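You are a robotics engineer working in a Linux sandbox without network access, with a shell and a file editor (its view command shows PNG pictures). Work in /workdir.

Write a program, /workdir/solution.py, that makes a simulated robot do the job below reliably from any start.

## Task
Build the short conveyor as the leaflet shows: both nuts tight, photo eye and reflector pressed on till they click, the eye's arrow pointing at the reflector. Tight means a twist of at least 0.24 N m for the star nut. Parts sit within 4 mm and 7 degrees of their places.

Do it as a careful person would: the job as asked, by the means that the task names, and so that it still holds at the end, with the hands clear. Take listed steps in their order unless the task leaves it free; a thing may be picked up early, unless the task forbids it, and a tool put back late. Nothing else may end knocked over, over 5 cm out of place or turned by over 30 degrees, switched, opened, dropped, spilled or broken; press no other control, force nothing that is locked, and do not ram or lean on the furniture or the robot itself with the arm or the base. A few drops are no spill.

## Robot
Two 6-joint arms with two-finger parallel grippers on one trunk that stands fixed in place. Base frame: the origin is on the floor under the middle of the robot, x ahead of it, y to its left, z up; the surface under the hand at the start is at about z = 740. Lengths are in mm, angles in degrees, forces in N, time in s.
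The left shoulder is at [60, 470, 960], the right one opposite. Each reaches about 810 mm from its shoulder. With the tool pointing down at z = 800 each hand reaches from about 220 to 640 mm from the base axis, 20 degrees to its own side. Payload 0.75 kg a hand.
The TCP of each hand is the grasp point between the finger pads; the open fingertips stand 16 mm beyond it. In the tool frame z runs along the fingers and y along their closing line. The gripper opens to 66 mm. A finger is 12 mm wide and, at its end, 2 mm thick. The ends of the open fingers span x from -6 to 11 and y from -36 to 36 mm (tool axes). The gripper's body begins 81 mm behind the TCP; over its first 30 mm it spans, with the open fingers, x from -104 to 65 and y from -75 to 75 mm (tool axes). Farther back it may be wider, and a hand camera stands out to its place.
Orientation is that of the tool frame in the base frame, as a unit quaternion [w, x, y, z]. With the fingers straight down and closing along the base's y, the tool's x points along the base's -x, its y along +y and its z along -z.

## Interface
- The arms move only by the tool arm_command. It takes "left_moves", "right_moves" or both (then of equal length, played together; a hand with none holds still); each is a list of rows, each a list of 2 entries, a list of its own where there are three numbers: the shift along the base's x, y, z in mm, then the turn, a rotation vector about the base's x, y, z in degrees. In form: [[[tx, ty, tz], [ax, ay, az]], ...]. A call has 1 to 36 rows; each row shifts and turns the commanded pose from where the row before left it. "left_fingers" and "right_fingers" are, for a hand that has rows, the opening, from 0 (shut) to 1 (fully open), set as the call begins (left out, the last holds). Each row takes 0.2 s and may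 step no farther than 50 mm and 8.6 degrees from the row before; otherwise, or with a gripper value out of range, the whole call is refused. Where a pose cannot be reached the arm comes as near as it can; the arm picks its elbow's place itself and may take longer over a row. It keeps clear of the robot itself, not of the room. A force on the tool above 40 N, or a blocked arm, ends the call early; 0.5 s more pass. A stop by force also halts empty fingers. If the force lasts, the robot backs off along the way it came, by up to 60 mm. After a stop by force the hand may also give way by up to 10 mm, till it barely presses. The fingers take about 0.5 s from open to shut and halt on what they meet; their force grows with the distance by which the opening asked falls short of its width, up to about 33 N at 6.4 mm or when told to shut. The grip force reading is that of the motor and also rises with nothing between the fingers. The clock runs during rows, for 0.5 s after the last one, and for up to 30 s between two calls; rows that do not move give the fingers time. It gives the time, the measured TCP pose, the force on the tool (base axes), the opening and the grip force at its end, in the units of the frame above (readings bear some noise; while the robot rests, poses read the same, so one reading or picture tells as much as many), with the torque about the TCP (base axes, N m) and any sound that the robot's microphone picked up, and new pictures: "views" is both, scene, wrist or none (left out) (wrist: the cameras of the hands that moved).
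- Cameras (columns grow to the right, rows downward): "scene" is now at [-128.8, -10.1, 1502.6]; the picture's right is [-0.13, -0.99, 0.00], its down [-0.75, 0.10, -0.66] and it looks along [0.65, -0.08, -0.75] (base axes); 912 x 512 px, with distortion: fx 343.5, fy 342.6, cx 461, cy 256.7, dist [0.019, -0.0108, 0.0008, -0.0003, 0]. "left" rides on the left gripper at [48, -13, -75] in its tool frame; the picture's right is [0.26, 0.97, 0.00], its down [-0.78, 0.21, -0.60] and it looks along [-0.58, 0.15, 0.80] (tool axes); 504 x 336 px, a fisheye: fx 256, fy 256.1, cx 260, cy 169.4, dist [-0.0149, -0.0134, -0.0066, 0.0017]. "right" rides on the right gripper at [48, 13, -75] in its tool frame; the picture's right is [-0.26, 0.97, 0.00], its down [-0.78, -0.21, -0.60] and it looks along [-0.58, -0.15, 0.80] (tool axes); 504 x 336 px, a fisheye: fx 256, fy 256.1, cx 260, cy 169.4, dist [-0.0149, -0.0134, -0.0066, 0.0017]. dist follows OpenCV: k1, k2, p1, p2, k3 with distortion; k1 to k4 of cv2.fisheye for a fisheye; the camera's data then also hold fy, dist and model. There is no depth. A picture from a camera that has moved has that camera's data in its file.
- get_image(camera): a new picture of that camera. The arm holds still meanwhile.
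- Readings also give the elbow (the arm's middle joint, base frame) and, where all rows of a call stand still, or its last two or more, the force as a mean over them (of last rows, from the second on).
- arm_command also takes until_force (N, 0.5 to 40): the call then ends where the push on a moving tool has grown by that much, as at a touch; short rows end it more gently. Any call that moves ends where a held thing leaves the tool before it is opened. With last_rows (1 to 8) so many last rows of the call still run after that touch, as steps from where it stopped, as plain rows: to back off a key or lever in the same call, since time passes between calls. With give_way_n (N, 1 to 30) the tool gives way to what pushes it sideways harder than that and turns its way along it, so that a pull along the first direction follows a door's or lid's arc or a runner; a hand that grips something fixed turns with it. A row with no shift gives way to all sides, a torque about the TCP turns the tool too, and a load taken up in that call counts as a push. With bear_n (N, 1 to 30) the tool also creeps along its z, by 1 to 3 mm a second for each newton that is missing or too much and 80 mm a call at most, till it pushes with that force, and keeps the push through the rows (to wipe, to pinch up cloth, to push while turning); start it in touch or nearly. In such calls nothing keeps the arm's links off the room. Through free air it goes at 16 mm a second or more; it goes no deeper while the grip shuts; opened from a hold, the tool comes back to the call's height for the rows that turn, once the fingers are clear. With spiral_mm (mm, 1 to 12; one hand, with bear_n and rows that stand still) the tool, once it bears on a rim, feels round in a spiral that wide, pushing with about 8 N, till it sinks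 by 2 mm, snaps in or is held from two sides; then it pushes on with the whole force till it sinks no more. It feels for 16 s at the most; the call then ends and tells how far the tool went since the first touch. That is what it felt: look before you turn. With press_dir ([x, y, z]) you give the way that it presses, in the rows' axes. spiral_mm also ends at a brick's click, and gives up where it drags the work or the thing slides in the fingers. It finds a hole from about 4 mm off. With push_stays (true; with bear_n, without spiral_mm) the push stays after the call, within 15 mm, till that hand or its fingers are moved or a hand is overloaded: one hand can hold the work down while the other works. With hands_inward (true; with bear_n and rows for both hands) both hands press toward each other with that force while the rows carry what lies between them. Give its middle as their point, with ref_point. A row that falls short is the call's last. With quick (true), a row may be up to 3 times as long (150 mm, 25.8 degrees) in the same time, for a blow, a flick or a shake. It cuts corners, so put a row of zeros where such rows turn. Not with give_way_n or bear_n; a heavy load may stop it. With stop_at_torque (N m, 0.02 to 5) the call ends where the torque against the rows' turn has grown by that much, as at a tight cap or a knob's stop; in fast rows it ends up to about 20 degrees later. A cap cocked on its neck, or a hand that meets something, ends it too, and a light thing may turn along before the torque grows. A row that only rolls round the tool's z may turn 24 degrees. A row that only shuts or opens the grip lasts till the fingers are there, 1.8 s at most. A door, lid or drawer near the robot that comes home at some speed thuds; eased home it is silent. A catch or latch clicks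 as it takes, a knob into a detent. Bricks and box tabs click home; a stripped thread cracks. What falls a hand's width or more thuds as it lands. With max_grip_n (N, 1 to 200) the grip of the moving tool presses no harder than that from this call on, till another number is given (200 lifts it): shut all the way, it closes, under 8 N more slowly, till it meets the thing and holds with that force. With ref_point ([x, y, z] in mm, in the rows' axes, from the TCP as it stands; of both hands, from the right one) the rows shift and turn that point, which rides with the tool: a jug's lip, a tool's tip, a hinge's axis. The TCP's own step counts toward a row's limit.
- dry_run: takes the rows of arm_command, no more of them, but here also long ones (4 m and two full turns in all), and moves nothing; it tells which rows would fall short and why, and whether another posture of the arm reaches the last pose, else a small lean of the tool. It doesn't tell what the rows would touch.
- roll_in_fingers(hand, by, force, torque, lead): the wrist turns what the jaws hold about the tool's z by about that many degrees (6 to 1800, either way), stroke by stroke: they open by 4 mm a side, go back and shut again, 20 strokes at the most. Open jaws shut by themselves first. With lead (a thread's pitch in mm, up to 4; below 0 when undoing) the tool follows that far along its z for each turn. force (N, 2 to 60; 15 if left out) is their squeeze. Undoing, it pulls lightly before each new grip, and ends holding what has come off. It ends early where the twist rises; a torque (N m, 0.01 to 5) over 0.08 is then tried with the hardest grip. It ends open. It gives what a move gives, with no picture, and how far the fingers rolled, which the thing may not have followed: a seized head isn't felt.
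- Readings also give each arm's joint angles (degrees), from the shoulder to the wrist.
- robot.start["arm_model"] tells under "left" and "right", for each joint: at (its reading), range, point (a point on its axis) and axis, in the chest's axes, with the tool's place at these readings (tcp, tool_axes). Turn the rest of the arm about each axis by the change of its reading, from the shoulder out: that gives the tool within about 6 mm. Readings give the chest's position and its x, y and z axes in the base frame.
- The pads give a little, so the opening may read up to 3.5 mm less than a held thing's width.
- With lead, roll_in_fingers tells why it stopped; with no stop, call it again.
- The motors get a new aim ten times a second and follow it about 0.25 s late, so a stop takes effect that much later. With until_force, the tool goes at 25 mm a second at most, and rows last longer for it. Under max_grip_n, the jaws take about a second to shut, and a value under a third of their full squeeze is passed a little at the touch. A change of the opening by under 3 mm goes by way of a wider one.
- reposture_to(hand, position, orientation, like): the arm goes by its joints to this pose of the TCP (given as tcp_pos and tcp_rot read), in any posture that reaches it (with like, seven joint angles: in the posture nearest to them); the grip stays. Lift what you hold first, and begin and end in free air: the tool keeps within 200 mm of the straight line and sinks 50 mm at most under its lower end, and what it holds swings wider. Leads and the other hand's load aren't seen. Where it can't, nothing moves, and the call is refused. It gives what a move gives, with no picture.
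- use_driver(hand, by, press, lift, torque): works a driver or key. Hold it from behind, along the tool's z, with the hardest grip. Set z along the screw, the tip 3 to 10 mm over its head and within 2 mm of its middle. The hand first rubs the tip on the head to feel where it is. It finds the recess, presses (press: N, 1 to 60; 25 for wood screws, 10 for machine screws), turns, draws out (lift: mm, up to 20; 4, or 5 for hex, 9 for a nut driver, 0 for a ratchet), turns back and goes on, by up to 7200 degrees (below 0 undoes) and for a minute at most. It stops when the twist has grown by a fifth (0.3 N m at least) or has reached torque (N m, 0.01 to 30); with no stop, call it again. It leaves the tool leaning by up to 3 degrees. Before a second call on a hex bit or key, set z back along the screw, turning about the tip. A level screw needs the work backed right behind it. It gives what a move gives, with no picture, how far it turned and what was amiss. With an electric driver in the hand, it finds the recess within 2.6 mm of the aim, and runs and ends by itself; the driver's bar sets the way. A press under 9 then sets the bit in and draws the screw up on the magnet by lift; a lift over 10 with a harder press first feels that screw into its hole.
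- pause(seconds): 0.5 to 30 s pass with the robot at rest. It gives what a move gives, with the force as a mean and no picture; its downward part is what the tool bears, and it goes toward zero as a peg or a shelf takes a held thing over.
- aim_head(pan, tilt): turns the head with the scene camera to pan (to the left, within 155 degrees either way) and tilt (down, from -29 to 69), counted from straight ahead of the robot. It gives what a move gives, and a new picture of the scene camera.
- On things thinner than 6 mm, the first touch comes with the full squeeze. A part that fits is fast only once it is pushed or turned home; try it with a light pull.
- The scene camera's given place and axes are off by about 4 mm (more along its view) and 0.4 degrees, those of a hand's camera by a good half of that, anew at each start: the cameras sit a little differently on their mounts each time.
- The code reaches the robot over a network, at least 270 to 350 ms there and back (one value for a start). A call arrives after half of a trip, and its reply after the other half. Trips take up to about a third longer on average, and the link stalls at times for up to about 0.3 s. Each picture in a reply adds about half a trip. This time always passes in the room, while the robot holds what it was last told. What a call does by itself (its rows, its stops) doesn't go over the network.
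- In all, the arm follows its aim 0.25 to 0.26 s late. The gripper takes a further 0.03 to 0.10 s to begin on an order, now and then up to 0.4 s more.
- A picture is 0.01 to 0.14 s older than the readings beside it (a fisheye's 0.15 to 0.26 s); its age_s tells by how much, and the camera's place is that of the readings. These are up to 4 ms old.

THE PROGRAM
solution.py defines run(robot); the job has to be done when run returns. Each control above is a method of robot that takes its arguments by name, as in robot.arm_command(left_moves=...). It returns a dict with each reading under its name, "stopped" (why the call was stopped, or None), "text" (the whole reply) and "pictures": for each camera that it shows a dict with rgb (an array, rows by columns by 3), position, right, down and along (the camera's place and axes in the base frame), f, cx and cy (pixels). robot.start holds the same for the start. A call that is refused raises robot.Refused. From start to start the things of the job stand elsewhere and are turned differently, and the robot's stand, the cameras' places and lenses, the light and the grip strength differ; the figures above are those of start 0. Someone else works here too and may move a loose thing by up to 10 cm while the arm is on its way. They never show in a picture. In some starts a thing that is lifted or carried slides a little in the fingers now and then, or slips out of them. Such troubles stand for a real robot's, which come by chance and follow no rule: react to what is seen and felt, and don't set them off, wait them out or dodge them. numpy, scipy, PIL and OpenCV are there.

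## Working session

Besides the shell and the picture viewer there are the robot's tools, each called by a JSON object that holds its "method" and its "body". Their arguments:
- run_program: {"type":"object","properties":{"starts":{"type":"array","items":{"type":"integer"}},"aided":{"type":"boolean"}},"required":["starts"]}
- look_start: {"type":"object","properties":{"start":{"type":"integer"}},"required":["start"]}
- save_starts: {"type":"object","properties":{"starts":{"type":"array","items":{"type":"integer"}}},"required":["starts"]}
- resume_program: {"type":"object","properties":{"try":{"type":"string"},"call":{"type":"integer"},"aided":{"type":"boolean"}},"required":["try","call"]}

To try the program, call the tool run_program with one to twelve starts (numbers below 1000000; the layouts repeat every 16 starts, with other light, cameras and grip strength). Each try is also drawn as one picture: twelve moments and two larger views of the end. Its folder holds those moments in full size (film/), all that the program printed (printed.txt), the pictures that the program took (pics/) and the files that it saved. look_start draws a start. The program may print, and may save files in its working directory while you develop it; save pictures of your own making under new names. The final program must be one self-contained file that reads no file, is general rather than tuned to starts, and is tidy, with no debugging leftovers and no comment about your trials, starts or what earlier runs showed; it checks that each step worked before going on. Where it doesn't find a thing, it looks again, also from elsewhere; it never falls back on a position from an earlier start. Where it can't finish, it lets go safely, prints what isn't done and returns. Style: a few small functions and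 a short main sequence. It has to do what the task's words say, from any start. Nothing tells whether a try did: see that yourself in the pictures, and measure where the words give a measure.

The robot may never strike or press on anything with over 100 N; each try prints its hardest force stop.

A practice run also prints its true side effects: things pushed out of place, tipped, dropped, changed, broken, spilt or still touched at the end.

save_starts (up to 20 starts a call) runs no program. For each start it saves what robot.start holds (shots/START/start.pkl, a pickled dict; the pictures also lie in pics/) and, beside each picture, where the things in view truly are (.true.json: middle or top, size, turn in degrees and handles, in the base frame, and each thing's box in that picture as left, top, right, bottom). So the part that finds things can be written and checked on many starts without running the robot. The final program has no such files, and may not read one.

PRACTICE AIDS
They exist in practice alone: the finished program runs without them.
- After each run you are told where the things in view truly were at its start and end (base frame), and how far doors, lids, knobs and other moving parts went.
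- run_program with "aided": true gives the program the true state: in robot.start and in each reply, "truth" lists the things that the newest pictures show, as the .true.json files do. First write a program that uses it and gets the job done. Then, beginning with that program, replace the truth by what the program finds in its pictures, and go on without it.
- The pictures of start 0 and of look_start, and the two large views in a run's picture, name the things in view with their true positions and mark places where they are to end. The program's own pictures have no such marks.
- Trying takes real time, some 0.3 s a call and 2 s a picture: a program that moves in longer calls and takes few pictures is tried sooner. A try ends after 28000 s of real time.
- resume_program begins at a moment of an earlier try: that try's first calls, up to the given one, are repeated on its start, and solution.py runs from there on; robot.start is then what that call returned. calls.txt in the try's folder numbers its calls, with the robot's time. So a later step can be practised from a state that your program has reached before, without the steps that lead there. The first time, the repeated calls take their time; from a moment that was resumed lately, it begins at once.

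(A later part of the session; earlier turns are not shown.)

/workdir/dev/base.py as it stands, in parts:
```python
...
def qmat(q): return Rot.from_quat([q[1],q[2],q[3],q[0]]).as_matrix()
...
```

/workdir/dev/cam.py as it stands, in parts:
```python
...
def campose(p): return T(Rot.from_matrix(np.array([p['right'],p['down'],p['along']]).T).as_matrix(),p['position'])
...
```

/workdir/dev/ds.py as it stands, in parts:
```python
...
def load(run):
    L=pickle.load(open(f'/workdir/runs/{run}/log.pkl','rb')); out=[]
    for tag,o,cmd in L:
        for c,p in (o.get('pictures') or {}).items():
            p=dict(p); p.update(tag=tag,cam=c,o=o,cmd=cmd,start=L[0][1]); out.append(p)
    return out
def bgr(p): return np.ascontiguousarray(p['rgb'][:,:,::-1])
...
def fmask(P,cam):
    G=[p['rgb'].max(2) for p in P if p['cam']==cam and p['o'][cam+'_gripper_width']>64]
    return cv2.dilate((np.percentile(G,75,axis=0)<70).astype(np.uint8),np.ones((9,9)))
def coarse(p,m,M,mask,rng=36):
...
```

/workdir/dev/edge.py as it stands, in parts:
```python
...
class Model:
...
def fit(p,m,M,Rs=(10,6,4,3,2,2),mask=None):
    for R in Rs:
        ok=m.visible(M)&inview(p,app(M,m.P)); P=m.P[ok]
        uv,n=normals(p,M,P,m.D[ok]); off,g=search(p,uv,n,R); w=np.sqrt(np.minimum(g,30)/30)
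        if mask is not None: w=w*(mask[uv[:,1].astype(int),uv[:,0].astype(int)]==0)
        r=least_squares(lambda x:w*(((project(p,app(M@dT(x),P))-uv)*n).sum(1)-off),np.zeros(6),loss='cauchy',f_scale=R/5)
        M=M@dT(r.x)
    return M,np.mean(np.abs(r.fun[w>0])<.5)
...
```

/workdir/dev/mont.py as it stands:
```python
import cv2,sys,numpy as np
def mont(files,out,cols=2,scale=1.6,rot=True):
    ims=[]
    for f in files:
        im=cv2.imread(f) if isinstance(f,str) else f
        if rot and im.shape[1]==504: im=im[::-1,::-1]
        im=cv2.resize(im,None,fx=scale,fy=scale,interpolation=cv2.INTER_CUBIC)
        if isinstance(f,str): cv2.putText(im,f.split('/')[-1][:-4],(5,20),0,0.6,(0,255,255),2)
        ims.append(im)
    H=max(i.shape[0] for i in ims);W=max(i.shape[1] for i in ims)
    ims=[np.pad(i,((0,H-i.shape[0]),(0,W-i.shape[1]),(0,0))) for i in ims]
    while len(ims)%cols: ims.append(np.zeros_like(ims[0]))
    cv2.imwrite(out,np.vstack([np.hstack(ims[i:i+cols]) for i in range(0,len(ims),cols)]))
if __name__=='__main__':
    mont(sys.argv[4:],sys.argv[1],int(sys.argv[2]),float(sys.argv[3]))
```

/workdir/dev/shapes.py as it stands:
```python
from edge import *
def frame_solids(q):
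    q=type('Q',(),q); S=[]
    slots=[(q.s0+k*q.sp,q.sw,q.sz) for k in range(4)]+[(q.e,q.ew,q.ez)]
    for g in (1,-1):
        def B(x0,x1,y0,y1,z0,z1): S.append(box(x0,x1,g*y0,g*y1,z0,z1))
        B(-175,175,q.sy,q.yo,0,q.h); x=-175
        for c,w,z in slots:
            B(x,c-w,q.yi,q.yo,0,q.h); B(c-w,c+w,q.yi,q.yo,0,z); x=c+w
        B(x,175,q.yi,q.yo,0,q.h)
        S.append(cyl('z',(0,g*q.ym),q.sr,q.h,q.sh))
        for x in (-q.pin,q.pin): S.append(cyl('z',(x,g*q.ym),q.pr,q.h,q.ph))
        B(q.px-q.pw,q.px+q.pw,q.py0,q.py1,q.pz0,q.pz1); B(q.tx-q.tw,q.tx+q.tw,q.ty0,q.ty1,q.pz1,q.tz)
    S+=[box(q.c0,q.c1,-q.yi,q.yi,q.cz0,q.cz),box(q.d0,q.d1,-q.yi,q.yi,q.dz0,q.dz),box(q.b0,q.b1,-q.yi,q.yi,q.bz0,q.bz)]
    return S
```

{"method": "run_program", "body": {"starts": [0,16,32,4], "aided": true}}

```text
start 0: the program ran to its end; ended at 157 s after 85 calls; force stops 0; side effects: none; picture: runs/007_start0/film.png
truly, at the start (base frame, mm): conveyor frame middle [544.0, -78.0, 782.0], turned -88.0 degrees; plain roller middle [366.0, 273.0, 769.0], turned -3.0 degrees; plain roller middle [526.0, 264.0, 769.0], turned -3.0 degrees; plain roller middle [606.0, 259.0, 769.0], turned -3.0 degrees; brake roller middle [446.0, 268.0, 769.0], turned -3.0 degrees; end stop middle [562.0, -453.0, 770.0], turned 79.0 degrees; guide bar middle [297.0, -46.0, 753.0], turned -89.0 degrees; guide bar middle [349.0, -111.0, 753.0], turned 90.0 degrees; star nut middle [473.0, -308.0, 750.0], turned -145.0 degrees; star nut middle [553.0, -305.0, 750.0], turned -129.0 degrees; photo eye middle [307.0, -379.0, 759.0], turned 30.0 degrees; reflector middle [318.0, -445.0, 762.0], turned 81.0 degrees; roller cradle middle [486.0, 266.0, 746.0], turned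 -93.0 degrees
truly, at the end (base frame, mm): conveyor frame middle [544.0, -78.0, 782.0], turned -88.0 degrees; plain roller middle [366.0, 273.0, 769.0], turned -3.0 degrees; plain roller middle [526.0, 264.0, 769.0], turned -3.0 degrees; plain roller middle [606.0, 259.0, 769.0], turned -3.0 degrees; brake roller middle [446.0, 268.0, 769.0], turned -3.0 degrees; end stop middle [562.0, -453.0, 770.0], turned 79.0 degrees; guide bar middle [297.0, -46.0, 753.0], turned -89.0 degrees; guide bar middle [349.0, -111.0, 753.0], turned 90.0 degrees; star nut middle [473.0, -308.0, 750.0], turned -145.0 degrees; star nut middle [553.0, -305.0, 750.0], turned -129.0 degrees; photo eye middle [307.0, -379.0, 759.0], turned 30.0 degrees; reflector middle [318.0, -445.0, 762.0], turned 81.0 degrees; leaflet middle [826.0, -162.0, 873.0], turned -97.0 degrees; roller cradle middle [486.0, 266.0, 746.0], turned -93.0 degrees
3 0.6  0.1 ] F[-16.5, -11.5, -2.7] M[0.18, -0.2, 0.01] w=65.7 g=0.1 J[32.8, 30.1, 0.0, 73.8, 0.7, 76.3, 1.3] stop=None
rand right t=130.6 pos[ 402.4 -186.6  892.1] d[ 0.84 -2.9  -9.93] drot[-0.3   1.34  0.  ] F[14.3, 11.8, -0.9] M[-0.25, 0.17, 0.06] w=65.7 g=0.1 J[39.3, 23.4, 0.0, 90.2, 0.6, 67.7, 14.2] stop=None
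rand right t=132.6 pos[ 444.3 -150.5  934.5] d[-2.86 -0.4  -0.22] drot[ 0.5   0.36 -0.13] F[-16.7, -14.0, -4.4] M[0.16, -0.23, 0.0] w=65.7 g=0.0 J[39.5, 30.7, 0.0, 69.5, 0.6, 79.7, 10.8] stop=None
rand right t=134.8 pos[ 456.6 -263.4  894.7] d[ -1.7    0.23 -12.84] drot[-0.07  1.75 -0.21] F[16.3, 8.5, -1.7] M[-0.13, 0.25, -0.01] w=65.7 g=0.1 J[27.2, 23.9, 0.0, 88.8, 0.8, 68.9, 0.0] stop=None
rand right t=137.0 pos[ 433.  -153.2  878.4] d[-1.91 -3.25  0.23] drot[ 0.49  0.86 -0.31] F[-14.3, -12.7, -0.8] M[0.26, -0.12, -0.08] w=65.7 g=0.1 J[40.0, 32.0, 0.0, 78.4, 1.0, 70.0, -9.9] stop=None
rand right t=139.4 pos[ 395.3 -163.1  910.9] d[  0.38  -1.63 -12.07] drot[-0.42  1.09  0.08] F[11.8, 9.7, -3.4] M[0.17, -0.23, 0.02] w=65.7 g=0.0 J[42.3, 23.8, 0.0, 85.6, 0.5, 71.7, 22.8] stop=None
rand right t=142.0 pos[ 493.2 -315.1  889.4] d[-4.74  1.19  2.51] drot[ 0.56  0.17 -0.09] F[-16.4, -4.9, -1.2] M[0.04, -0.09, -0.05] w=65.7 g=0.1 J[19.4, 25.6, 0.0, 87.1, 0.7, 67.3, 7.1] stop=None
rand right t=144.4 pos[ 441.7 -168.7  878.9] d[-0.84  0.04  0.45] drot[ 0.47 -0.21  0.08] F[-13.9, -13.5, -0.5] M[0.27, -0.15, 0.0] w=65.7 g=0.1 J[38.2, 30.9, 0.0, 80.3, 0.2, 68.4, 33.9] stop=None
rand right t=147.2 pos[ 433.5 -287.7  859.4] d[-3.09  0.6  -7.86] drot[ 0.32  1.88 -0.12] F[15.4, 8.0, -2.9] M[-0.2, 0.26, 0.03] w=65.7 g=0.0 J[25.5, 21.7, 0.0, 100.1, 1.2, 59.9, -21.5] stop=None
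rand right t=149.6 pos[ 421.7 -196.1  878. ] d[-1.13 -2.5   2.04] drot[ 0.4   1.17 -0.48] F[-13.8, -11.0, -0.4] M[0.18, -0.27, -0.03] w=65.7 g=0.0 J[36.7, 25.8, 0.0, 89.1, 1.2, 65.8, -38.8] stop=None
rand right t=151.8 pos[ 430.4 -306.   906.1] d[-1.06  0.9  -4.23] drot[0.24 2.34 0.05] F[15.6, 6.8, -2.6] M[0.08, -0.3, -0.01] w=65.7 g=0.0 J[23.3, 16.0, 0.0, 98.8, 1.2, 67.2, -51.4] stop=None
rand right t=154.6 pos[ 439.8 -141.4  900.4] d[-1.45 -4.32  0.41] drot[0.59 0.42 0.17] F[-15.0, -14.6, -3.1] M[0.2, -0.2, 0.03] w=65.7 g=0.0 J[40.5, 32.9, 0.0, 72.5, 0.9, 74.6, 6.1] stop=None
rand right t=156.4 pos[ 462.5 -129.7  936.9] d[-2.13 -0.72  0.98] drot[0.47 0.4  0.03] F[-19.2, -15.1, -5.0] M[0.3, -0.13, -0.07] w=65.7 g=0.0 J[40.0, 37.1, 0.0, 58.0, 0.6, 84.9, 3.1] stop=None
real 243.19574236869812

start 16: the program ran to its end; ended at 158 s after 85 calls; force stops 0; side effects: none; picture: runs/007_start16/film.png
truly, at the start (base frame, mm): conveyor frame middle [544.0, -78.0, 782.0], turned -88.0 degrees; plain roller middle [367.0, 273.0, 769.0], turned -3.0 degrees; plain roller middle [526.0, 263.0, 769.0], turned -3.0 degrees; plain roller middle [606.0, 259.0, 769.0], turned -3.0 degrees; brake roller middle [446.0, 268.0, 769.0], turned -3.0 degrees; end stop middle [562.0, -453.0, 770.0], turned 79.0 degrees; guide bar middle [297.0, -46.0, 753.0], turned -89.0 degrees; guide bar middle [349.0, -112.0, 753.0], turned 90.0 degrees; star nut middle [473.0, -308.0, 750.0], turned -145.0 degrees; star nut middle [553.0, -306.0, 750.0], turned -129.0 degrees; photo eye middle [306.0, -379.0, 759.0], turned 30.0 degrees; reflector middle [318.0, -445.0, 762.0], turned 81.0 degrees; roller cradle middle [486.0, 266.0, 746.0], turned -93.0 degrees
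truly, at the end (base frame, mm): conveyor frame middle [544.0, -78.0, 782.0], turned -88.0 degrees; plain roller middle [367.0, 273.0, 769.0], turned -3.0 degrees; plain roller middle [526.0, 263.0, 769.0], turned -3.0 degrees; plain roller middle [606.0, 259.0, 769.0], turned -3.0 degrees; brake roller middle [446.0, 268.0, 769.0], turned -3.0 degrees; end stop middle [562.0, -453.0, 770.0], turned 79.0 degrees; guide bar middle [297.0, -46.0, 753.0], turned -89.0 degrees; guide bar middle [349.0, -112.0, 753.0], turned 90.0 degrees; star nut middle [473.0, -308.0, 750.0], turned -145.0 degrees; star nut middle [553.0, -306.0, 750.0], turned -129.0 degrees; photo eye middle [306.0, -379.0, 759.0], turned 30.0 degrees; reflector middle [318.0, -445.0, 762.0], turned 81.0 degrees; leaflet middle [826.0, -162.0, 873.0], turned -97.0 degrees; roller cradle middle [486.0, 266.0, 746.0], turned -93.0 degrees
] F[-11.5, -7.5, -0.5] M[-0.01, -0.07, 0.05] w=66.1 g=0.1 J[32.9, 30.0, 0.0, 74.1, 0.8, 76.2, 1.6] stop=None
rand right t=131.6 pos[ 400.7 -187.3  890.8] d[ -0.86  -3.6  -11.23] drot[-0.46  1.54 -0.11] F[15.8, 12.3, -1.5] M[-0.15, 0.27, -0.01] w=66.1 g=0.0 J[39.4, 23.4, 0.0, 90.4, 0.7, 67.7, 14.4] stop=None
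rand right t=133.6 pos[ 440.2 -153.2  934.5] d[-6.96 -3.1  -0.22] drot[0.44 0.59 0.09] F[-16.1, -11.3, -3.2] M[0.08, -0.31, -0.02] w=66.1 g=0.0 J[39.5, 29.8, 0.0, 71.0, 0.8, 79.4, 10.6] stop=None
rand right t=135.8 pos[ 452.7 -267.   896.6] d[ -5.6   -3.37 -10.94] drot[ 0.02  1.89 -0.07] F[16.8, 9.6, -0.7] M[-0.18, 0.25, -0.03] w=66.1 g=0.1 J[27.0, 22.9, 0.0, 89.9, 0.9, 68.9, -0.4] stop=None
rand right t=138.0 pos[ 428.4 -154.7  879.8] d[-6.51 -4.75  1.63] drot[ 0.29  1.02 -0.42] F[-9.3, -8.2, 0.4] M[-0.13, 0.31, -0.06] w=66.1 g=0.1 J[40.2, 31.2, 0.0, 79.5, 1.0, 69.8, -9.7] stop=None
rand right t=140.4 pos[ 393.9 -164.3  912.1] d[ -1.02  -2.83 -10.87] drot[-0.36  1.45  0.08] F[12.7, 11.7, -2.2] M[0.25, -0.17, 0.01] w=66.1 g=0.0 J[42.1, 23.5, 0.0, 85.8, 0.8, 72.0, 22.7] stop=None
rand right t=143.1 pos[ 491.6 -317.   888.3] d[-6.34 -0.71  1.41] drot[ 0.62  0.64 -0.09] F[-14.9, -4.4, -0.3] M[-0.17, 0.14, 0.03] w=66.1 g=0.0 J[19.2, 25.6, 0.0, 87.4, 0.8, 67.5, 6.8] stop=None
rand right t=145.6 pos[ 443.1 -173.2  881. ] d[ 0.56 -4.46  2.55] drot[ 0.22  0.12 -0.15] F[-7.5, -6.2, 2.5] M[-0.21, 0.24, 0.06] w=66.1 g=0.0 J[37.7, 30.7, 0.0, 80.1, 0.3, 69.2, 33.5] stop=None
rand right t=148.3 pos[ 433.4 -287.9  858.5] d[-3.19  0.4  -8.76] drot[ 0.01  2.   -0.27] F[14.2, 7.5, -2.4] M[-0.2, 0.25, 0.03] w=66.1 g=0.0 J[25.6, 21.9, 0.0, 100.0, 1.1, 60.0, -21.2] stop=None
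rand right t=150.7 pos[ 419.8 -196.7  877.9] d[-3.03 -3.1   1.94] drot[ 0.35  1.43 -0.48] F[-13.3, -10.7, -0.3] M[0.1, -0.25, 0.04] w=66.1 g=0.2 J[36.7, 25.6, 0.0, 89.5, 1.2, 65.8, -38.8] stop=None
rand right t=152.9 pos[ 429.7 -305.6  901.7] d[-1.76  1.3  -8.63] drot[ 0.08  2.36 -0.18] F[14.0, 6.9, -2.6] M[0.04, -0.34, -0.01] w=66.1 g=0.0 J[23.4, 16.3, 0.0, 99.3, 1.2, 66.5, -51.2] stop=None
rand right t=155.7 pos[ 441.9 -141.1  899.2] d[ 0.65 -4.02 -0.79] drot[ 0.57  0.89 -0.19] F[-15.3, -13.5, -2.0] M[0.15, -0.07, 0.01] w=66.1 g=0.0 J[40.4, 33.6, 0.0, 71.5, 0.9, 75.3, 6.3] stop=None
rand right t=157.5 pos[ 460.  -129.4  934.9] d[-4.63 -0.42 -1.02] drot[ 0.62  0.69 -0.08] F[-17.3, -13.9, -4.5] M[0.16, -0.06, -0.09] w=66.1 g=0.0 J[40.0, 36.8, 0.0, 58.9, 0.9, 84.5, 3.2] stop=None
real 250.75051140785217

start 32: the program ran to its end; ended at 157 s after 85 calls; force stops 0; side effects: none; picture: runs/007_start32/film.png
truly, at the start (base frame, mm): conveyor frame middle [544.0, -78.0, 782.0], turned -88.0 degrees; plain roller middle [367.0, 273.0, 769.0], turned -3.0 degrees; plain roller middle [526.0, 263.0, 769.0], turned -3.0 degrees; plain roller middle [606.0, 259.0, 769.0], turned -3.0 degrees; brake roller middle [446.0, 268.0, 769.0], turned -3.0 degrees; end stop middle [562.0, -453.0, 770.0], turned 79.0 degrees; guide bar middle [297.0, -46.0, 753.0], turned -89.0 degrees; guide bar middle [349.0, -112.0, 753.0], turned 90.0 degrees; star nut middle [473.0, -308.0, 750.0], turned -145.0 degrees; star nut middle [553.0, -306.0, 750.0], turned -129.0 degrees; photo eye middle [306.0, -379.0, 759.0], turned 30.0 degrees; reflector middle [318.0, -445.0, 762.0], turned 81.0 degrees; roller cradle middle [486.0, 266.0, 746.0], turned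 -93.0 degrees
truly, at the end (base frame, mm): conveyor frame middle [544.0, -78.0, 782.0], turned -88.0 degrees; plain roller middle [367.0, 273.0, 769.0], turned -3.0 degrees; plain roller middle [526.0, 263.0, 769.0], turned -3.0 degrees; plain roller middle [606.0, 259.0, 769.0], turned -3.0 degrees; brake roller middle [446.0, 268.0, 769.0], turned -3.0 degrees; end stop middle [562.0, -453.0, 770.0], turned 79.0 degrees; guide bar middle [297.0, -46.0, 753.0], turned -89.0 degrees; guide bar middle [349.0, -112.0, 753.0], turned 90.0 degrees; star nut middle [473.0, -308.0, 750.0], turned -145.0 degrees; star nut middle [553.0, -306.0, 750.0], turned -129.0 degrees; photo eye middle [306.0, -379.0, 759.0], turned 30.0 degrees; reflector middle [318.0, -445.0, 762.0], turned 81.0 degrees; leaflet middle [826.0, -162.0, 873.0], turned -97.0 degrees; roller cradle middle [486.0, 266.0, 746.0], turned -93.0 degrees
F[-14.9, -12.1, -2.1] M[0.16, -0.08, 0.02] w=65.9 g=0.0 J[32.8, 30.3, 0.0, 73.8, 1.1, 76.6, 1.2] stop=None
rand right t=131.2 pos[ 401.9 -184.3  891.7] d[  0.34  -0.6  -10.33] drot[-0.62  1.74  0.  ] F[14.9, 10.8, -1.9] M[-0.18, 0.24, 0.01] w=65.9 g=0.0 J[39.6, 23.9, 0.0, 89.4, 0.7, 68.4, 14.5] stop=None
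rand right t=133.2 pos[ 443.7 -148.5  935.4] d[-3.46  1.6   0.68] drot[ 0.44  0.59 -0.13] F[-16.3, -13.1, -5.3] M[0.18, -0.26, -0.05] w=65.9 g=0.0 J[39.6, 31.0, 0.0, 68.8, 0.7, 80.4, 10.9] stop=None
rand right t=135.3 pos[ 456.1 -262.6  896.8] d[ -2.2    1.03 -10.74] drot[-0.12  1.98 -0.07] F[17.0, 9.7, -1.1] M[-0.23, 0.24, 0.04] w=65.9 g=0.0 J[27.3, 23.9, 0.0, 88.4, 0.8, 69.6, 0.0] stop=None
rand right t=137.5 pos[ 435.1 -152.5  878.4] d[ 0.19 -2.55  0.23] drot[ 0.39  1.07 -0.57] F[-14.8, -13.0, -0.3] M[0.19, -0.16, -0.09] w=65.9 g=0.1 J[39.8, 32.5, 0.0, 77.6, 1.0, 70.5, -9.9] stop=None
rand right t=139.9 pos[ 396.  -163.3  910.9] d[  1.08  -1.83 -12.07] drot[-0.36  1.45  0.08] F[12.8, 10.2, -3.0] M[0.16, -0.23, 0.03] w=65.9 g=0.0 J[42.1, 24.1, 0.0, 85.3, 0.7, 72.1, 22.6] stop=None
rand right t=142.6 pos[ 492.6 -314.6  889.2] d[-5.34  1.69  2.31] drot[ 0.5   0.74 -0.2 ] F[-14.8, -5.1, 0.3] M[-0.1, 0.25, -0.03] w=65.9 g=0.1 J[19.4, 25.8, 0.0, 86.7, 0.9, 67.9, 7.2] stop=None
rand right t=145.0 pos[ 440.5 -170.8  880.7] d[-2.04 -2.06  2.25] drot[0.56 0.25 0.08] F[-14.5, -12.9, -0.4] M[0.27, -0.17, -0.02] w=65.9 g=0.0 J[37.9, 30.5, 0.0, 80.5, 0.7, 68.8, 33.4] stop=None
rand right t=147.8 pos[ 432.5 -288.5  858.5] d[-4.09 -0.2  -8.76] drot[ 0.12  2.05 -0.12] F[14.8, 7.4, -3.3] M[-0.22, 0.21, -0.01] w=65.9 g=0.1 J[25.5, 21.7, 0.0, 100.2, 1.1, 59.9, -21.4] stop=None
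rand right t=150.2 pos[ 420.4 -195.8  877.7] d[-2.43 -2.2   1.74] drot[ 0.28  1.52 -0.57] F[-14.2, -10.9, -0.3] M[0.14, -0.24, -0.04] w=65.9 g=0.0 J[36.8, 25.9, 0.0, 89.1, 1.2, 66.1, -38.6] stop=None
rand right t=152.3 pos[ 431.8 -304.7  903.3] d[ 0.34  2.2  -7.03] drot[0.24 2.34 0.05] F[14.4, 8.1, -2.8] M[0.1, -0.31, -0.01] w=65.9 g=0.0 J[23.4, 16.6, 0.0, 98.6, 1.3, 66.9, -51.3] stop=None
rand right t=155.1 pos[ 438.3 -140.   900.9] d[-2.95 -2.92  0.91] drot[ 0.49  0.75 -0.08] F[-12.8, -11.9, -1.6] M[0.1, -0.01, 0.02] w=65.9 g=0.0 J[40.7, 33.0, 0.0, 72.1, 0.9, 75.2, 6.6] stop=None
rand right t=156.9 pos[ 460.4 -130.4  937.2] d[-4.23 -1.42  1.28] drot[ 0.44  0.87 -0.08] F[-18.8, -15.5, -5.0] M[0.14, -0.24, -0.02] w=65.9 g=0.0 J[40.0, 36.9, 0.0, 58.3, 0.9, 85.2, 3.2] stop=None
real 254.16804933547974

start 4: the program ran to its end; ended at 161 s after 85 calls; force stops 0; side effects: none; picture: runs/007_start4/film.png
truly, at the start (base frame, mm): conveyor frame middle [494.0, -22.0, 782.0], turned -90.0 degrees; plain roller middle [360.0, 280.0, 769.0], turned 20.0 degrees; plain roller middle [510.0, 333.0, 769.0], turned 20.0 degrees; plain roller middle [586.0, 360.0, 769.0], turned 20.0 degrees; brake roller middle [435.0, 307.0, 769.0], turned 20.0 degrees; end stop middle [532.0, -348.0, 770.0], turned 21.0 degrees; guide bar middle [268.0, -59.0, 753.0], turned -90.0 degrees; guide bar middle [341.0, -12.0, 753.0], turned -86.0 degrees; star nut middle [443.0, -274.0, 750.0], turned 67.0 degrees; star nut middle [448.0, -331.0, 750.0], turned -24.0 degrees; photo eye middle [381.0, -343.0, 759.0], turned 70.0 degrees; reflector middle [360.0, -448.0, 762.0], turned -3.0 degrees
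truly, at the end (base frame, mm): conveyor frame middle [494.0, -22.0, 782.0], turned -90.0 degrees; plain roller middle [360.0, 280.0, 769.0], turned 20.0 degrees; plain roller middle [510.0, 333.0, 769.0], turned 20.0 degrees; plain roller middle [586.0, 360.0, 769.0], turned 20.0 degrees; brake roller middle [435.0, 307.0, 769.0], turned 20.0 degrees; end stop middle [532.0, -348.0, 770.0], turned 21.0 degrees; guide bar middle [268.0, -59.0, 753.0], turned -90.0 degrees; guide bar middle [341.0, -12.0, 753.0], turned -86.0 degrees; star nut middle [443.0, -274.0, 750.0], turned 67.0 degrees; star nut middle [448.0, -331.0, 750.0], turned -24.0 degrees; photo eye middle [381.0, -343.0, 759.0], turned 70.0 degrees; reflector middle [360.0, -448.0, 762.0], turned -3.0 degrees; leaflet middle [767.0, -98.0, 873.0], turned -82.0 degrees; roller cradle middle [473.0, 320.0, 746.0], turned -70.0 degrees
 -0.01] F[-15.6, -13.9, -3.2] M[0.18, -0.36, -0.01] w=66.0 g=0.0 J[41.9, 28.9, 0.0, 76.2, 0.8, 75.0, 10.5] stop=None
rand right t=134.4 pos[ 351.2 -130.4  891.5] d[ -0.36  -2.7  -10.53] drot[-0.66  1.38  0.  ] F[14.3, 14.0, -1.5] M[-0.3, 0.24, 0.06] w=66.0 g=0.1 J[49.1, 24.0, 0.0, 89.3, 0.7, 68.1, 24.0] stop=None
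rand right t=136.4 pos[393.7 -93.7 936.1] d[-3.46  0.4   1.38] drot[0.61 0.39 0.2 ] F[-15.4, -15.8, -4.2] M[0.28, -0.29, -0.06] w=66.0 g=0.1 J[48.1, 31.3, 0.0, 68.1, 0.7, 80.5, 19.2] stop=None
rand right t=138.7 pos[ 406.  -206.6  895.7] d[ -2.3    1.03 -11.84] drot[-0.4   1.67  0.26] F[15.6, 12.3, -1.4] M[-0.35, 0.26, 0.02] w=66.0 g=0.1 J[36.9, 21.7, 0.0, 92.2, 0.8, 67.8, 9.3] stop=None
rand right t=140.9 pos[385.1 -96.6 879.6] d[ 0.19 -2.65  1.43] drot[ 0.43  0.71 -0.67] F[-14.1, -16.2, -0.9] M[0.35, -0.2, -0.07] w=66.0 g=0.1 J[48.6, 32.9, 0.0, 76.6, 0.8, 70.7, -0.9] stop=None
rand right t=143.4 pos[ 346.3 -106.6  909.4] d[  1.38  -1.13 -13.57] drot[-0.4   0.98  0.19] F[13.3, 14.5, -2.0] M[0.22, -0.27, 0.06] w=66.0 g=0.1 J[51.6, 25.3, 0.0, 83.4, 0.5, 72.3, 32.0] stop=None
rand right t=146.1 pos[ 446.4 -260.   884.6] d[-1.54  0.29 -2.29] drot[ 0.37  0.85 -0.09] F[10.0, 6.3, 1.5] M[-0.25, 0.32, 0.03] w=66.0 g=0.0 J[28.2, 22.8, 0.0, 92.7, 0.8, 65.1, 15.9] stop=None
rand right t=148.5 pos[ 389.7 -115.7  877.4] d[-2.84 -2.96 -1.05] drot[ 0.34  0.13 -0.03] F[-12.9, -15.0, -1.2] M[0.31, -0.2, -0.03] w=66.0 g=0.1 J[46.9, 30.7, 0.0, 80.8, 0.3, 68.3, 42.6] stop=None
rand right t=151.4 pos[ 384.2 -232.7  858.9] d[-2.39 -0.4  -8.36] drot[-0.39  2.08 -0.12] F[14.3, 10.6, -4.3] M[-0.19, 0.36, -0.09] w=66.0 g=0.0 J[35.8, 19.7, 0.0, 103.5, 1.0, 58.8, -11.1] stop=None
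rand right t=153.8 pos[ 372.1 -141.3  876.8] d[-0.73 -3.7   0.84] drot[ 0.26  1.36 -0.16] F[-11.9, -13.1, -1.1] M[0.24, -0.32, 0.02] w=66.0 g=0.0 J[46.0, 25.9, 0.0, 89.3, 1.2, 65.6, -29.7] stop=None
rand right t=156.1 pos[ 380.4 -250.7  904.4] d[-1.06  0.2  -5.93] drot[-0.12  2.06 -0.27] F[13.3, 9.5, -2.9] M[0.27, -0.28, -0.07] w=66.0 g=0.1 J[33.9, 13.2, 0.0, 103.4, 1.2, 65.2, -40.6] stop=None
rand right t=158.9 pos[389.3 -83.2 899.7] d[-1.95 -2.12 -0.29] drot[0.41 0.61 0.17] F[-14.3, -16.8, -3.0] M[0.34, -0.17, 0.02] w=66.0 g=0.1 J[49.3, 34.2, 0.0, 70.4, 0.8, 75.6, 14.9] stop=None
rand right t=160.8 pos[410.5 -75.  935.2] d[-4.13 -2.02 -0.72] drot[ 0.49  0.59 -0.07] F[-17.8, -18.0, -5.3] M[0.36, -0.22, -0.03] w=66.0 g=0.0 J[48.1, 36.5, 0.0, 59.4, 0.7, 83.2, 11.3] stop=None
real 249.19848918914795
```

```bash
cd /workdir; ls runs; tail -qn 1 runs/007*/printed.txt
```

```text
002_start14
003_start0
004_start0
006_start0
006_start1
007_start0
007_start16
007_start32
007_start4
real 243.19574236869812
real 250.75051140785217
real 254.16804933547974
real 249.19848918914795
```

```bash
cd /workdir/dev; export OMP_NUM_THREADS=1 OPENBLAS_NUM_THREADS=1; cat > t6.py <<'EOF'
from ds import *
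from shapes import frame_solids
q,_=pickle.load(open('/tmp/v3.pkl','rb')); m=Model(frame_solids(q))
for run in sys.argv[1:]:
    P=load(run); mk=fmask(P,'right'); t=[t for t in P[0]['start']['truth'] if 'frame' in t['name']][0]
    W=T(rz(t['yaw']),t['centre'][:2]+[740]); E=None; out=[]
    for p in P[3:]:
        M0=inv(campose(p))@W
        if E is None or p['tag']=='rand': M=coarse(p,m,M0,mk); M,sc=fit(p,m,M,(8,6,4,3,2,2),mk)
        else: M,sc=fit(p,m,E@M0,(8,5,3,2,2),mk)
        E=M@inv(M0); o=p['o']; Tr=T(qmat(o['right_tcp_rot']),o['right_tcp_pos'])
        out.append(dict(tag=p['tag'],sc=sc,M=M,W=W,Tr=Tr,X=inv(Tr)@campose(p),cmd=p['cmd']['right'],J=o['right_joint angles'],F=o['right_wrist_force'],Mo=o['right_moment'],am=p['start']['arm_model']['right']))
    pickle.dump(out,open(f'/tmp/k_{run}.pkl','wb'))
EOF
(python3 t6.py 007_start0 007_start16 & python3 t6.py 007_start32 007_start4; wait)
cat > t7.py <<'EOF'
from ds import *
K=pickle.load(open(f'/tmp/k_{sys.argv[1]}.pkl','rb'))
X=K[0]['X']; p0=K[0]['cmd'][0]; rad=p0-SH['right']; rad[2]=0; rad/=np.linalg.norm(rad); B=np.array([np.cross([0,0,1],rad),rad,[0,0,1]])
np.set_printoptions(precision=1,formatter={'float':lambda x:f'{x:5.1f}'})
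for k in K:
    Tt=k['W']@inv(k['M'])@inv(X); Tr=k['Tr']; J=np.array(k['J']); p,R=fk(k['am'],J)
    def res(d):
        p2,R2=fk(k['am'],J+np.insert(d,2,0)); return np.r_[p2-p+Tr[:3,3]-Tt[:3,3],3*rv(R2@R.T@Tr[:3,:3]@Tt[:3,:3].T)]
    d=least_squares(res,np.zeros(6)).x
    print(k['tag'][:3].ljust(3),f"{k['sc']:.2f}",*(('c',B@(k['cmd'][0]-p0),'r',B@(Tr[:3,3]-p0)) if k['tag']!='rand' else ('r-c',B@(Tr[:3,3]-k['cmd'][0]))),'t-r',B@(Tt[:3,3]-Tr[:3,3]),'dq',d)
EOF
python3 t7.py 007_start0
```

```text
Traceback (most recent call last):
  File "/workdir/dev/t6.py", line 5, in <module>
    P=load(run); mk=fmask(P,'right'); t=[t for t in P[0]['start']['truth'] if 'frame' in t['name']][0]
                    ~~~~~^^^^^^^^^^^
  File "/workdir/dev/ds.py", line 12, in fmask
    G=[p['rgb'].max(2) for p in P if p['cam']==cam and p['o'][cam+'_gripper_width']>64]
                                                       ~~~~~~^^^^^^^^^^^^^^^^^^^^^^
KeyError: 'right_gripper_width'
Traceback (most recent call last):
  File "/workdir/dev/t6.py", line 5, in <module>
    P=load(run); mk=fmask(P,'right'); t=[t for t in P[0]['start']['truth'] if 'frame' in t['name']][0]
                    ~~~~~^^^^^^^^^^^
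  File "/workdir/dev/ds.py", line 12, in fmask
    G=[p['rgb'].max(2) for p in P if p['cam']==cam and p['o'][cam+'_gripper_width']>64]
                                                       ~~~~~~^^^^^^^^^^^^^^^^^^^^^^
KeyError: 'right_gripper_width'
Traceback (most recent call last):
  File "/workdir/dev/t7.py", line 2, in <module>
    K=pickle.load(open(f'/tmp/k_{sys.argv[1]}.pkl','rb'))
                  ~~~~^^^^^^^^^^^^^^^^^^^^^^^^^^^^^^^^^^
FileNotFoundError: [Errno 2] No such file or directory: '/tmp/k_007_start0.pkl'
```

```bash
cd /workdir/dev; export OMP_NUM_THREADS=1 OPENBLAS_NUM_THREADS=1; python3 - <<'EOF'
import re
s=open('ds.py').read()
s=s.replace("    for tag,o,cmd in L:\n","    prev={}\n    for tag,o,cmd in L:\n        o=prev={**prev,'pictures':None,**o}\n")
open('ds.py','w').write(s)
EOF
python3 -c "
import pickle
L=pickle.load(open('../runs/007_start0/log.pkl','rb')); print({k:v for k,v in L[3][1].items() if k!='pictures'})"
(python3 t6.py 007_start0 007_start16 & python3 t6.py 007_start32 007_start4; wait); python3 t7.py 007_start0
```

```text
{'stopped': None, 'text': 'taken', 'taken': '', 'truth': [{'name': 'conveyor frame', 'centre': [544.0, -78.0, 782.0], 'size': [350.0, 232.0, 84.0], 'yaw': -88.0, 'tilt': 0, 'foot_top_z': [740.0, 824.0]}, {'name': 'plain roller', 'centre': [366.0, 273.0, 769.0], 'size': [48.0, 48.0, 170.0], 'yaw': -3.0, 'tilt': 90, 'foot_top_z': [745.0, 793.0]}, {'name': 'plain roller', 'centre': [526.0, 264.0, 769.0], 'size': [48.0, 48.0, 170.0], 'yaw': -3.0, 'tilt': 90, 'foot_top_z': [745.0, 793.0]}, {'name': 'plain roller', 'centre': [606.0, 259.0, 769.0], 'size': [48.0, 48.0, 170.0], 'yaw': -3.0, 'tilt': 90, 'foot_top_z': [745.0, 793.0]}, {'name': 'brake roller', 'centre': [446.0, 268.0, 769.0], 'size': [48.0, 48.0, 170.0],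 'yaw': -3.0, 'tilt': 90, 'foot_top_z': [745.0, 793.0]}, {'name': 'end stop', 'centre': [562.0, -453.0, 770.0], 'size': [20.0, 170.0, 60.0], 'yaw': 79.0, 'tilt': 0, 'foot_top_z': [740.0, 800.0]}, {'name': 'guide bar', 'centre': [297.0, -46.0, 753.0], 'size': [350.0, 20.0, 26.0], 'yaw': -89.0, 'tilt': 0, 'foot_top_z': [740.0, 766.0]}, {'name': 'guide bar', 'centre': [349.0, -111.0, 753.0], 'size': [350.0, 20.0, 26.0], 'yaw': 90.0, 'tilt': 0, 'foot_top_z': [740.0, 766.0]}, {'name': 'star nut', 'centre': [473.0, -308.0, 750.0], 'size': [32.0, 32.0, 20.0], 'yaw': -145.0, 'tilt': 0, 'foot_top_z': [740.0, 760.0]}, {'name': 'star nut', 'centre': [553.0, -305.0, 750.0], 'size': [32.0, 32.0, 20.0], 'yaw': -129.0, 'tilt': 0, 'foot_top_z': [740.0, 760.0]}, {'name': 'photo eye', 'centre': [307.0, -379.0, 759.0], 'size': [28.0, 20.0, 38.0], 'yaw': 30.0, 'tilt': 0, 'foot_top_z': [740.0, 778.0]}, {'name': 'reflector', 'centre': [318.0, -445.0, 762.0], 'size': [34.0, 20.0, 44.0], 'yaw': 81.0, 'tilt': 0, 'foot_top_z': [740.0, 784.0]}, {'name': 'leaflet', 'centre': [826.0, -162.0, 873.0], 'size': [420.0, 193.0, 265.0], 'yaw': -97.0, 'tilt': 0, 'foot_top_z': [740.0, 1005.0]}]}
fir 0.62 c [  0.0   0.0   0.0] r [  2.2  -5.1  -0.1] t-r [  2.9   6.3  15.6] dq [  0.9   1.1  -5.2  -1.3   5.9   0.2]
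wai 0.82 c [  0.0   0.0   0.0] r [  2.2  -5.1  -0.1] t-r [  4.4   3.6   1.1] dq [  2.0  -0.4   0.5  -3.8  -1.7   1.4]
wai 0.82 c [  0.0   0.0   0.0] r [  2.2  -5.1  -0.1] t-r [  4.4   3.8   1.2] dq [  2.0  -0.4   0.5  -3.8  -1.7   1.4]
wai 0.85 c [  0.0   0.0   0.0] r [  2.2  -5.1  -0.1] t-r [  4.1   5.3   1.7] dq [  2.0  -0.3   0.3  -3.8  -1.7   1.5]
tan 0.84 c [  4.0  -0.0   0.0] r [  2.7  -2.7  -0.2] t-r [  4.7   3.2   1.8] dq [  2.0  -0.5   0.5  -3.9  -1.4   1.6]
tan 0.81 c [  8.0  -0.0   0.0] r [  7.2  -2.4  -0.4] t-r [  4.5   2.9   2.0] dq [  2.0  -0.5   0.5  -3.8  -1.4   1.5]
tan 0.80 c [ 12.0  -0.0   0.0] r [  9.9  -3.0  -0.5] t-r [  4.6   3.3   2.0] dq [  2.0  -0.4   0.4  -3.7  -1.3   1.4]
tan 0.80 c [ 16.0  -0.0   0.0] r [ 13.9  -3.2  -0.6] t-r [  4.8   3.3   2.0] dq [  2.0  -0.4   0.4  -3.7  -1.4   1.4]
tan 0.83 c [ 20.0  -0.0   0.0] r [ 17.5  -3.0  -0.5] t-r [  4.4   3.0   1.9] dq [  1.9  -0.5   0.5  -3.6  -1.4   1.3]
tan 0.81 c [ 16.0  -0.0   0.0] r [ 17.4  -2.9  -0.5] t-r [  4.7   2.9   2.0] dq [  2.0  -0.5   0.5  -3.6  -1.4   1.4]
tan 0.82 c [ 12.0  -0.0   0.0] r [ 12.9  -2.9  -0.7] t-r [  4.7   3.1   1.9] dq [  2.0  -0.5   0.5  -3.7  -1.4   1.4]
tan 0.80 c [  8.0  -0.0   0.0] r [  9.5  -2.8  -0.6] t-r [  4.4   3.0   1.8] dq [  1.9  -0.4   0.4  -3.7  -1.3   1.4]
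tan 0.82 c [  4.0  -0.0   0.0] r [  5.6  -2.4  -0.7] t-r [  4.7   2.9   1.8] dq [  2.0  -0.4   0.4  -3.8  -1.3   1.6]
tan 0.81 c [  0.0   0.0   0.0] r [  1.6  -2.5  -0.8] t-r [  4.8   3.1   1.8] dq [  2.0  -0.4   0.4  -3.8  -1.3   1.5]
tan 0.84 c [ -4.0   0.0   0.0] r [ -2.4  -2.6  -0.8] t-r [  4.5   3.3   1.9] dq [  2.0  -0.4   0.4  -3.8  -1.3   1.5]
tan 0.81 c [ -8.0   0.0   0.0] r [ -5.3  -2.4  -0.9] t-r [  4.5   3.0   1.9] dq [  2.0  -0.5   0.5  -3.9  -1.4   1.6]
tan 0.83 c [ -4.0   0.0   0.0] r [ -4.8  -2.5  -1.0] t-r [  4.6   3.0   1.8] dq [  2.1  -0.5   0.5  -3.9  -1.4   1.6]
tan 0.83 c [  0.0   0.0   0.0] r [ -0.4  -2.6  -0.9] t-r [  4.4   3.1   1.6] dq [  2.0  -0.5   0.5  -3.9  -1.5   1.5]
tan 0.81 c [  4.0  -0.0   0.0] r [  3.5  -2.9  -1.2] t-r [  4.6   3.2   1.8] dq [  2.0  -0.5   0.5  -3.8  -1.4   1.5]
tan 0.80 c [  8.0  -0.0   0.0] r [  8.1  -3.0  -1.1] t-r [  4.4   3.2   1.6] dq [  1.9  -0.5   0.5  -3.7  -1.5   1.4]
rad 0.81 c [  8.0   4.0   0.0] r [  8.4  -0.3   0.9] t-r [  4.5   3.0   1.9] dq [  2.0  -0.5   0.5  -3.9  -1.5   1.5]
rad 0.84 c [  8.0   8.0   0.0] r [  8.6   4.1   0.9] t-r [  4.5   2.9   1.8] dq [  2.0  -0.5   0.6  -3.8  -1.6   1.4]
rad 0.81 c [  8.0  12.0   0.0] r [  8.6   9.0   0.3] t-r [  4.8   3.0   2.4] dq [  2.0  -0.5   0.5  -3.9  -1.4   1.6]
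rad 0.81 c [  8.0  16.0   0.0] r [  8.6  12.5   0.4] t-r [  4.9   3.0   1.9] dq [  2.0  -0.5   0.5  -3.9  -1.4   1.6]
rad 0.82 c [  8.0  20.0   0.0] r [  8.5  15.3   1.1] t-r [  5.0   2.8   1.9] dq [  2.0  -0.5   0.6  -3.9  -1.5   1.5]
rad 0.82 c [  8.0  16.0   0.0] r [  8.9  14.1  -0.5] t-r [  4.6   3.0   2.0] dq [  2.0  -0.5   0.6  -3.9  -1.5   1.5]
rad 0.80 c [  8.0  12.0   0.0] r [  8.6   8.2  -6.9] t-r [  4.6   3.2   1.8] dq [  2.0  -0.4   0.4  -3.9  -1.3   1.6]
rad 0.82 c [  8.0   8.0   0.0] r [  8.1   3.4 -11.6] t-r [  4.8   3.2   1.6] dq [  2.1  -0.4   0.5  -3.9  -1.4   1.6]
rad 0.81 c [  8.0   4.0   0.0] r [  8.1  -0.6 -12.0] t-r [  4.4   3.1   1.6] dq [  2.0  -0.5   0.5  -3.9  -1.4   1.6]
rad 0.82 c [  8.0  -0.0   0.0] r [  7.9  -4.2 -11.7] t-r [  4.5   3.3   1.6] dq [  2.0  -0.5   0.5  -3.9  -1.5   1.6]
rad 0.82 c [  8.0  -4.0   0.0] r [  7.9  -8.5 -11.8] t-r [  4.3   3.2   1.6] dq [  2.0  -0.5   0.5  -3.8  -1.5   1.6]
rad 0.84 c [  8.0  -8.0   0.0] r [  7.7 -12.5 -11.9] t-r [  4.4   3.2   1.6] dq [  2.0  -0.5   0.5  -3.8  -1.4   1.5]
rad 0.83 c [  8.0  -4.0   0.0] r [  7.8 -10.9  -9.9] t-r [  4.5   3.2   1.5] dq [  2.0  -0.4   0.5  -3.8  -1.4   1.5]
rad 0.82 c [  8.0  -0.0   0.0] r [  8.0  -6.0  -5.2] t-r [  4.6   3.1   1.9] dq [  2.0  -0.4   0.4  -3.8  -1.3   1.5]
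rad 0.82 c [  8.0   4.0   0.0] r [  8.2  -1.1   0.6] t-r [  4.7   2.9   1.9] dq [  2.0  -0.6   0.6  -3.8  -1.6   1.5]
rad 0.80 c [  8.0   8.0   0.0] r [  8.6   3.7   1.9] t-r [  4.5   3.1   1.9] dq [  1.9  -0.5   0.5  -3.7  -1.5   1.4]
up  0.79 c [  8.0   8.0   4.0] r [  8.4   3.7   3.4] t-r [  4.5   2.9   1.9] dq [  2.0  -0.5   0.6  -3.7  -1.5   1.4]
up  0.81 c [  8.0   8.0   8.0] r [  8.4   3.3   4.9] t-r [  4.4   2.9   1.9] dq [  2.0  -0.5   0.6  -3.8  -1.5   1.5]
up  0.82 c [  8.0   8.0  12.0] r [  8.2   2.6   5.5] t-r [  4.4   3.1   1.8] dq [  2.0  -0.4   0.4  -3.8  -1.3   1.5]
up  0.83 c [  8.0   8.0  16.0] r [  8.3   2.5   7.1] t-r [  4.3   2.9   1.7] dq [  2.0  -0.6   0.7  -3.8  -1.6   1.5]
up  0.83 c [  8.0   8.0  20.0] r [  8.1   1.5   8.5] t-r [  4.4   2.9   1.8] dq [  2.0  -0.5   0.5  -3.9  -1.4   1.4]
up  0.82 c [  8.0   8.0  16.0] r [  8.0   2.4   9.1] t-r [  4.6   3.0   1.9] dq [  2.0  -0.4   0.4  -3.7  -1.3   1.4]
up  0.83 c [  8.0   8.0  12.0] r [  8.5   4.7   9.3] t-r [  4.2   2.9   2.0] dq [  2.0  -0.5   0.5  -3.8  -1.4   1.5]
up  0.84 c [  8.0   8.0   8.0] r [  8.4   6.2   9.2] t-r [  4.4   3.2   1.8] dq [  2.0  -0.5   0.5  -3.8  -1.5   1.5]
up  0.83 c [  8.0   8.0   4.0] r [  8.3   7.1   7.8] t-r [  4.7   3.1   2.0] dq [  2.0  -0.5   0.5  -3.8  -1.4   1.5]
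up  0.83 c [  8.0   8.0   0.0] r [  8.2   7.3   5.1] t-r [  4.8   2.9   2.0] dq [  2.0  -0.5   0.6  -3.8  -1.5   1.5]
up  0.81 c [  8.0   8.0  -4.0] r [  8.2   7.9   1.2] t-r [  4.9   3.0   2.0] dq [  2.0  -0.5   0.6  -3.8  -1.5   1.6]
up  0.82 c [  8.0   8.0  -8.0] r [  7.8   7.9  -3.1] t-r [  5.2   3.1   2.1] dq [  2.0  -0.5   0.5  -3.8  -1.5   1.5]
up  0.82 c [  8.0   8.0  -4.0] r [  8.0   5.9  -3.4] t-r [  4.8   3.2   1.9] dq [  2.0  -0.5   0.6  -3.7  -1.5   1.4]
up  0.81 c [  8.0   8.0   0.0] r [  8.1   4.4  -3.3] t-r [  4.5   2.9   1.8] dq [  2.0  -0.5   0.6  -3.9  -1.5   1.5]
up  0.80 c [  8.0   8.0   4.0] r [  7.9   3.7  -2.3] t-r [  4.6   2.9   1.6] dq [  2.0  -0.5   0.5  -3.9  -1.4   1.5]
up  0.81 c [  8.0   8.0   8.0] r [  8.0   3.3  -1.0] t-r [  4.4   2.7   1.9] dq [  2.0  -0.5   0.6  -3.8  -1.4   1.4]
yaw 0.83 c [  8.0   8.0   8.0] r [  8.0   3.7  -0.6] t-r [  4.3   2.7   1.9] dq [  1.9  -0.5   0.6  -3.7  -1.5   1.3]
yaw 0.81 c [  8.0   8.0   8.0] r [  7.9   3.5  -0.2] t-r [  4.5   3.1   1.9] dq [  2.0  -0.5   0.5  -3.7  -1.5   1.3]
yaw 0.82 c [  8.0   8.0   8.0] r [  8.3   2.8   0.4] t-r [  4.5   2.9   1.6] dq [  2.0  -0.5   0.6  -3.8  -1.5   1.5]
yaw 0.82 c [  8.0   8.0   8.0] r [  8.1   3.0   0.5] t-r [  4.6   2.9   1.7] dq [  2.0  -0.5   0.5  -3.8  -1.5   1.5]
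yaw 0.83 c [  8.0   8.0   8.0] r [  8.1   3.1   0.6] t-r [  4.7   3.0   1.7] dq [  2.0  -0.5   0.5  -3.8  -1.4   1.5]
yaw 0.81 c [  8.0   8.0   8.0] r [  8.0   3.3   0.8] t-r [  4.7   3.0   1.7] dq [  2.0  -0.5   0.5  -3.8  -1.4   1.4]
yaw 0.82 c [  8.0   8.0   8.0] r [  8.3   3.4   0.7] t-r [  4.3   3.0   1.8] dq [  2.0  -0.5   0.6  -3.8  -1.5   1.4]
yaw 0.84 c [  8.0   8.0   8.0] r [  7.3   3.3   0.7] t-r [  4.6   3.1   2.0] dq [  2.0  -0.5   0.4  -3.9  -1.3   1.6]
yaw 0.83 c [  8.0   8.0   8.0] r [  7.3   3.8   0.8] t-r [  4.5   3.1   2.0] dq [  2.0  -0.5   0.5  -3.8  -1.4   1.5]
yaw 0.82 c [  8.0   8.0   8.0] r [  6.6   3.4   1.4] t-r [  4.7   2.8   1.6] dq [  2.0  -0.5   0.5  -3.9  -1.4   1.6]
yaw 0.80 c [  8.0   8.0   8.0] r [  6.7   3.6   1.7] t-r [  4.6   2.7   1.7] dq [  2.0  -0.6   0.7  -3.8  -1.5   1.4]
ran 0.89 r-c [  6.0  -0.5 -11.0] t-r [  3.1   3.3   1.5] dq [  2.0  -0.6   0.8  -3.9  -1.7   1.5]
ran 0.88 r-c [ -0.8  -2.9   1.1] t-r [  4.4   1.9   1.7] dq [  1.8  -0.9   1.4  -3.7  -1.9   1.4]
ran 0.84 r-c [ -1.8  -0.6 -16.4] t-r [  5.4   2.9   1.6] dq [  2.1  -0.5   0.6  -3.9  -1.5   1.6]
ran 0.86 r-c [ -0.1  -0.8  -9.7] t-r [  1.8   1.9   1.4] dq [  1.9  -1.0   1.3  -3.9  -2.0   1.5]
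ran 0.82 r-c [ -0.6  -3.6   4.2] t-r [  3.7   2.4   1.5] dq [  1.9  -0.8   1.1  -4.0  -1.9   1.6]
ran 0.81 r-c [  1.0   2.9  -3.3] t-r [  0.8   2.7   1.7] dq [  2.1  -0.7   0.7  -3.9  -1.6   1.7]
ran 0.88 r-c [ -3.8  -1.6   4.6] t-r [  1.8   1.8   2.1] dq [  1.9  -1.0   1.2  -3.9  -2.0   1.4]
ran 0.84 r-c [ -2.4  -2.6   2.7] t-r [  4.2   2.8   2.0] dq [  2.0  -0.6   0.7  -4.0  -1.5   1.6]
ran 0.85 r-c [ -2.8  -1.1  -9.9] t-r [  3.8   3.1   2.0] dq [  2.0  -0.5   0.4  -3.8  -1.3   1.5]
ran 0.82 r-c [  1.4  -2.5  -0.2] t-r [  4.2   2.5   2.4] dq [  1.9  -0.6   0.7  -3.7  -1.5   1.3]
ran 0.80 r-c [  1.2  -1.2 -12.8] t-r [  2.7   2.6   1.4] dq [  2.0  -0.8   1.0  -4.0  -1.8   1.6]
ran 0.84 r-c [ -1.4  -3.5   0.2] t-r [  4.8   2.5   1.7] dq [  2.0  -0.6   0.7  -3.8  -1.6   1.5]
ran 0.80 r-c [ -1.5  -0.7 -12.1] t-r [  4.2   3.4   1.9] dq [  2.0  -0.4   0.2  -3.7  -1.3   1.4]
ran 0.88 r-c [  3.8  -3.1   2.5] t-r [  2.6   2.4   1.7] dq [  2.0  -0.9   1.2  -4.0  -2.0   1.6]
ran 0.84 r-c [  0.5  -0.7   0.4] t-r [  4.8   3.3   1.4] dq [  2.1  -0.4   0.5  -4.0  -1.4   1.7]
ran 0.84 r-c [  2.3  -2.1  -7.9] t-r [  1.8   2.9   1.3] dq [  1.9  -0.7   0.8  -3.9  -1.8   1.5]
ran 0.80 r-c [ -1.3  -2.4   2.0] t-r [  3.4   2.7   1.8] dq [  1.9  -0.6   0.7  -3.6  -1.7   1.3]
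ran 0.84 r-c [  1.4  -0.3  -4.2] t-r [  0.8   2.3   1.8] dq [  1.9  -0.9   1.0  -3.8  -1.9   1.4]
ran 0.83 r-c [ -2.6  -3.8   0.4] t-r [  5.0   2.7   2.2] dq [  1.9  -0.5   0.5  -3.6  -1.4   1.4]
ran 0.86 r-c [  0.7  -2.1   1.0] t-r [  5.0   2.1   2.2] dq [  1.9  -0.7   0.9  -3.8  -1.6   1.5]
```

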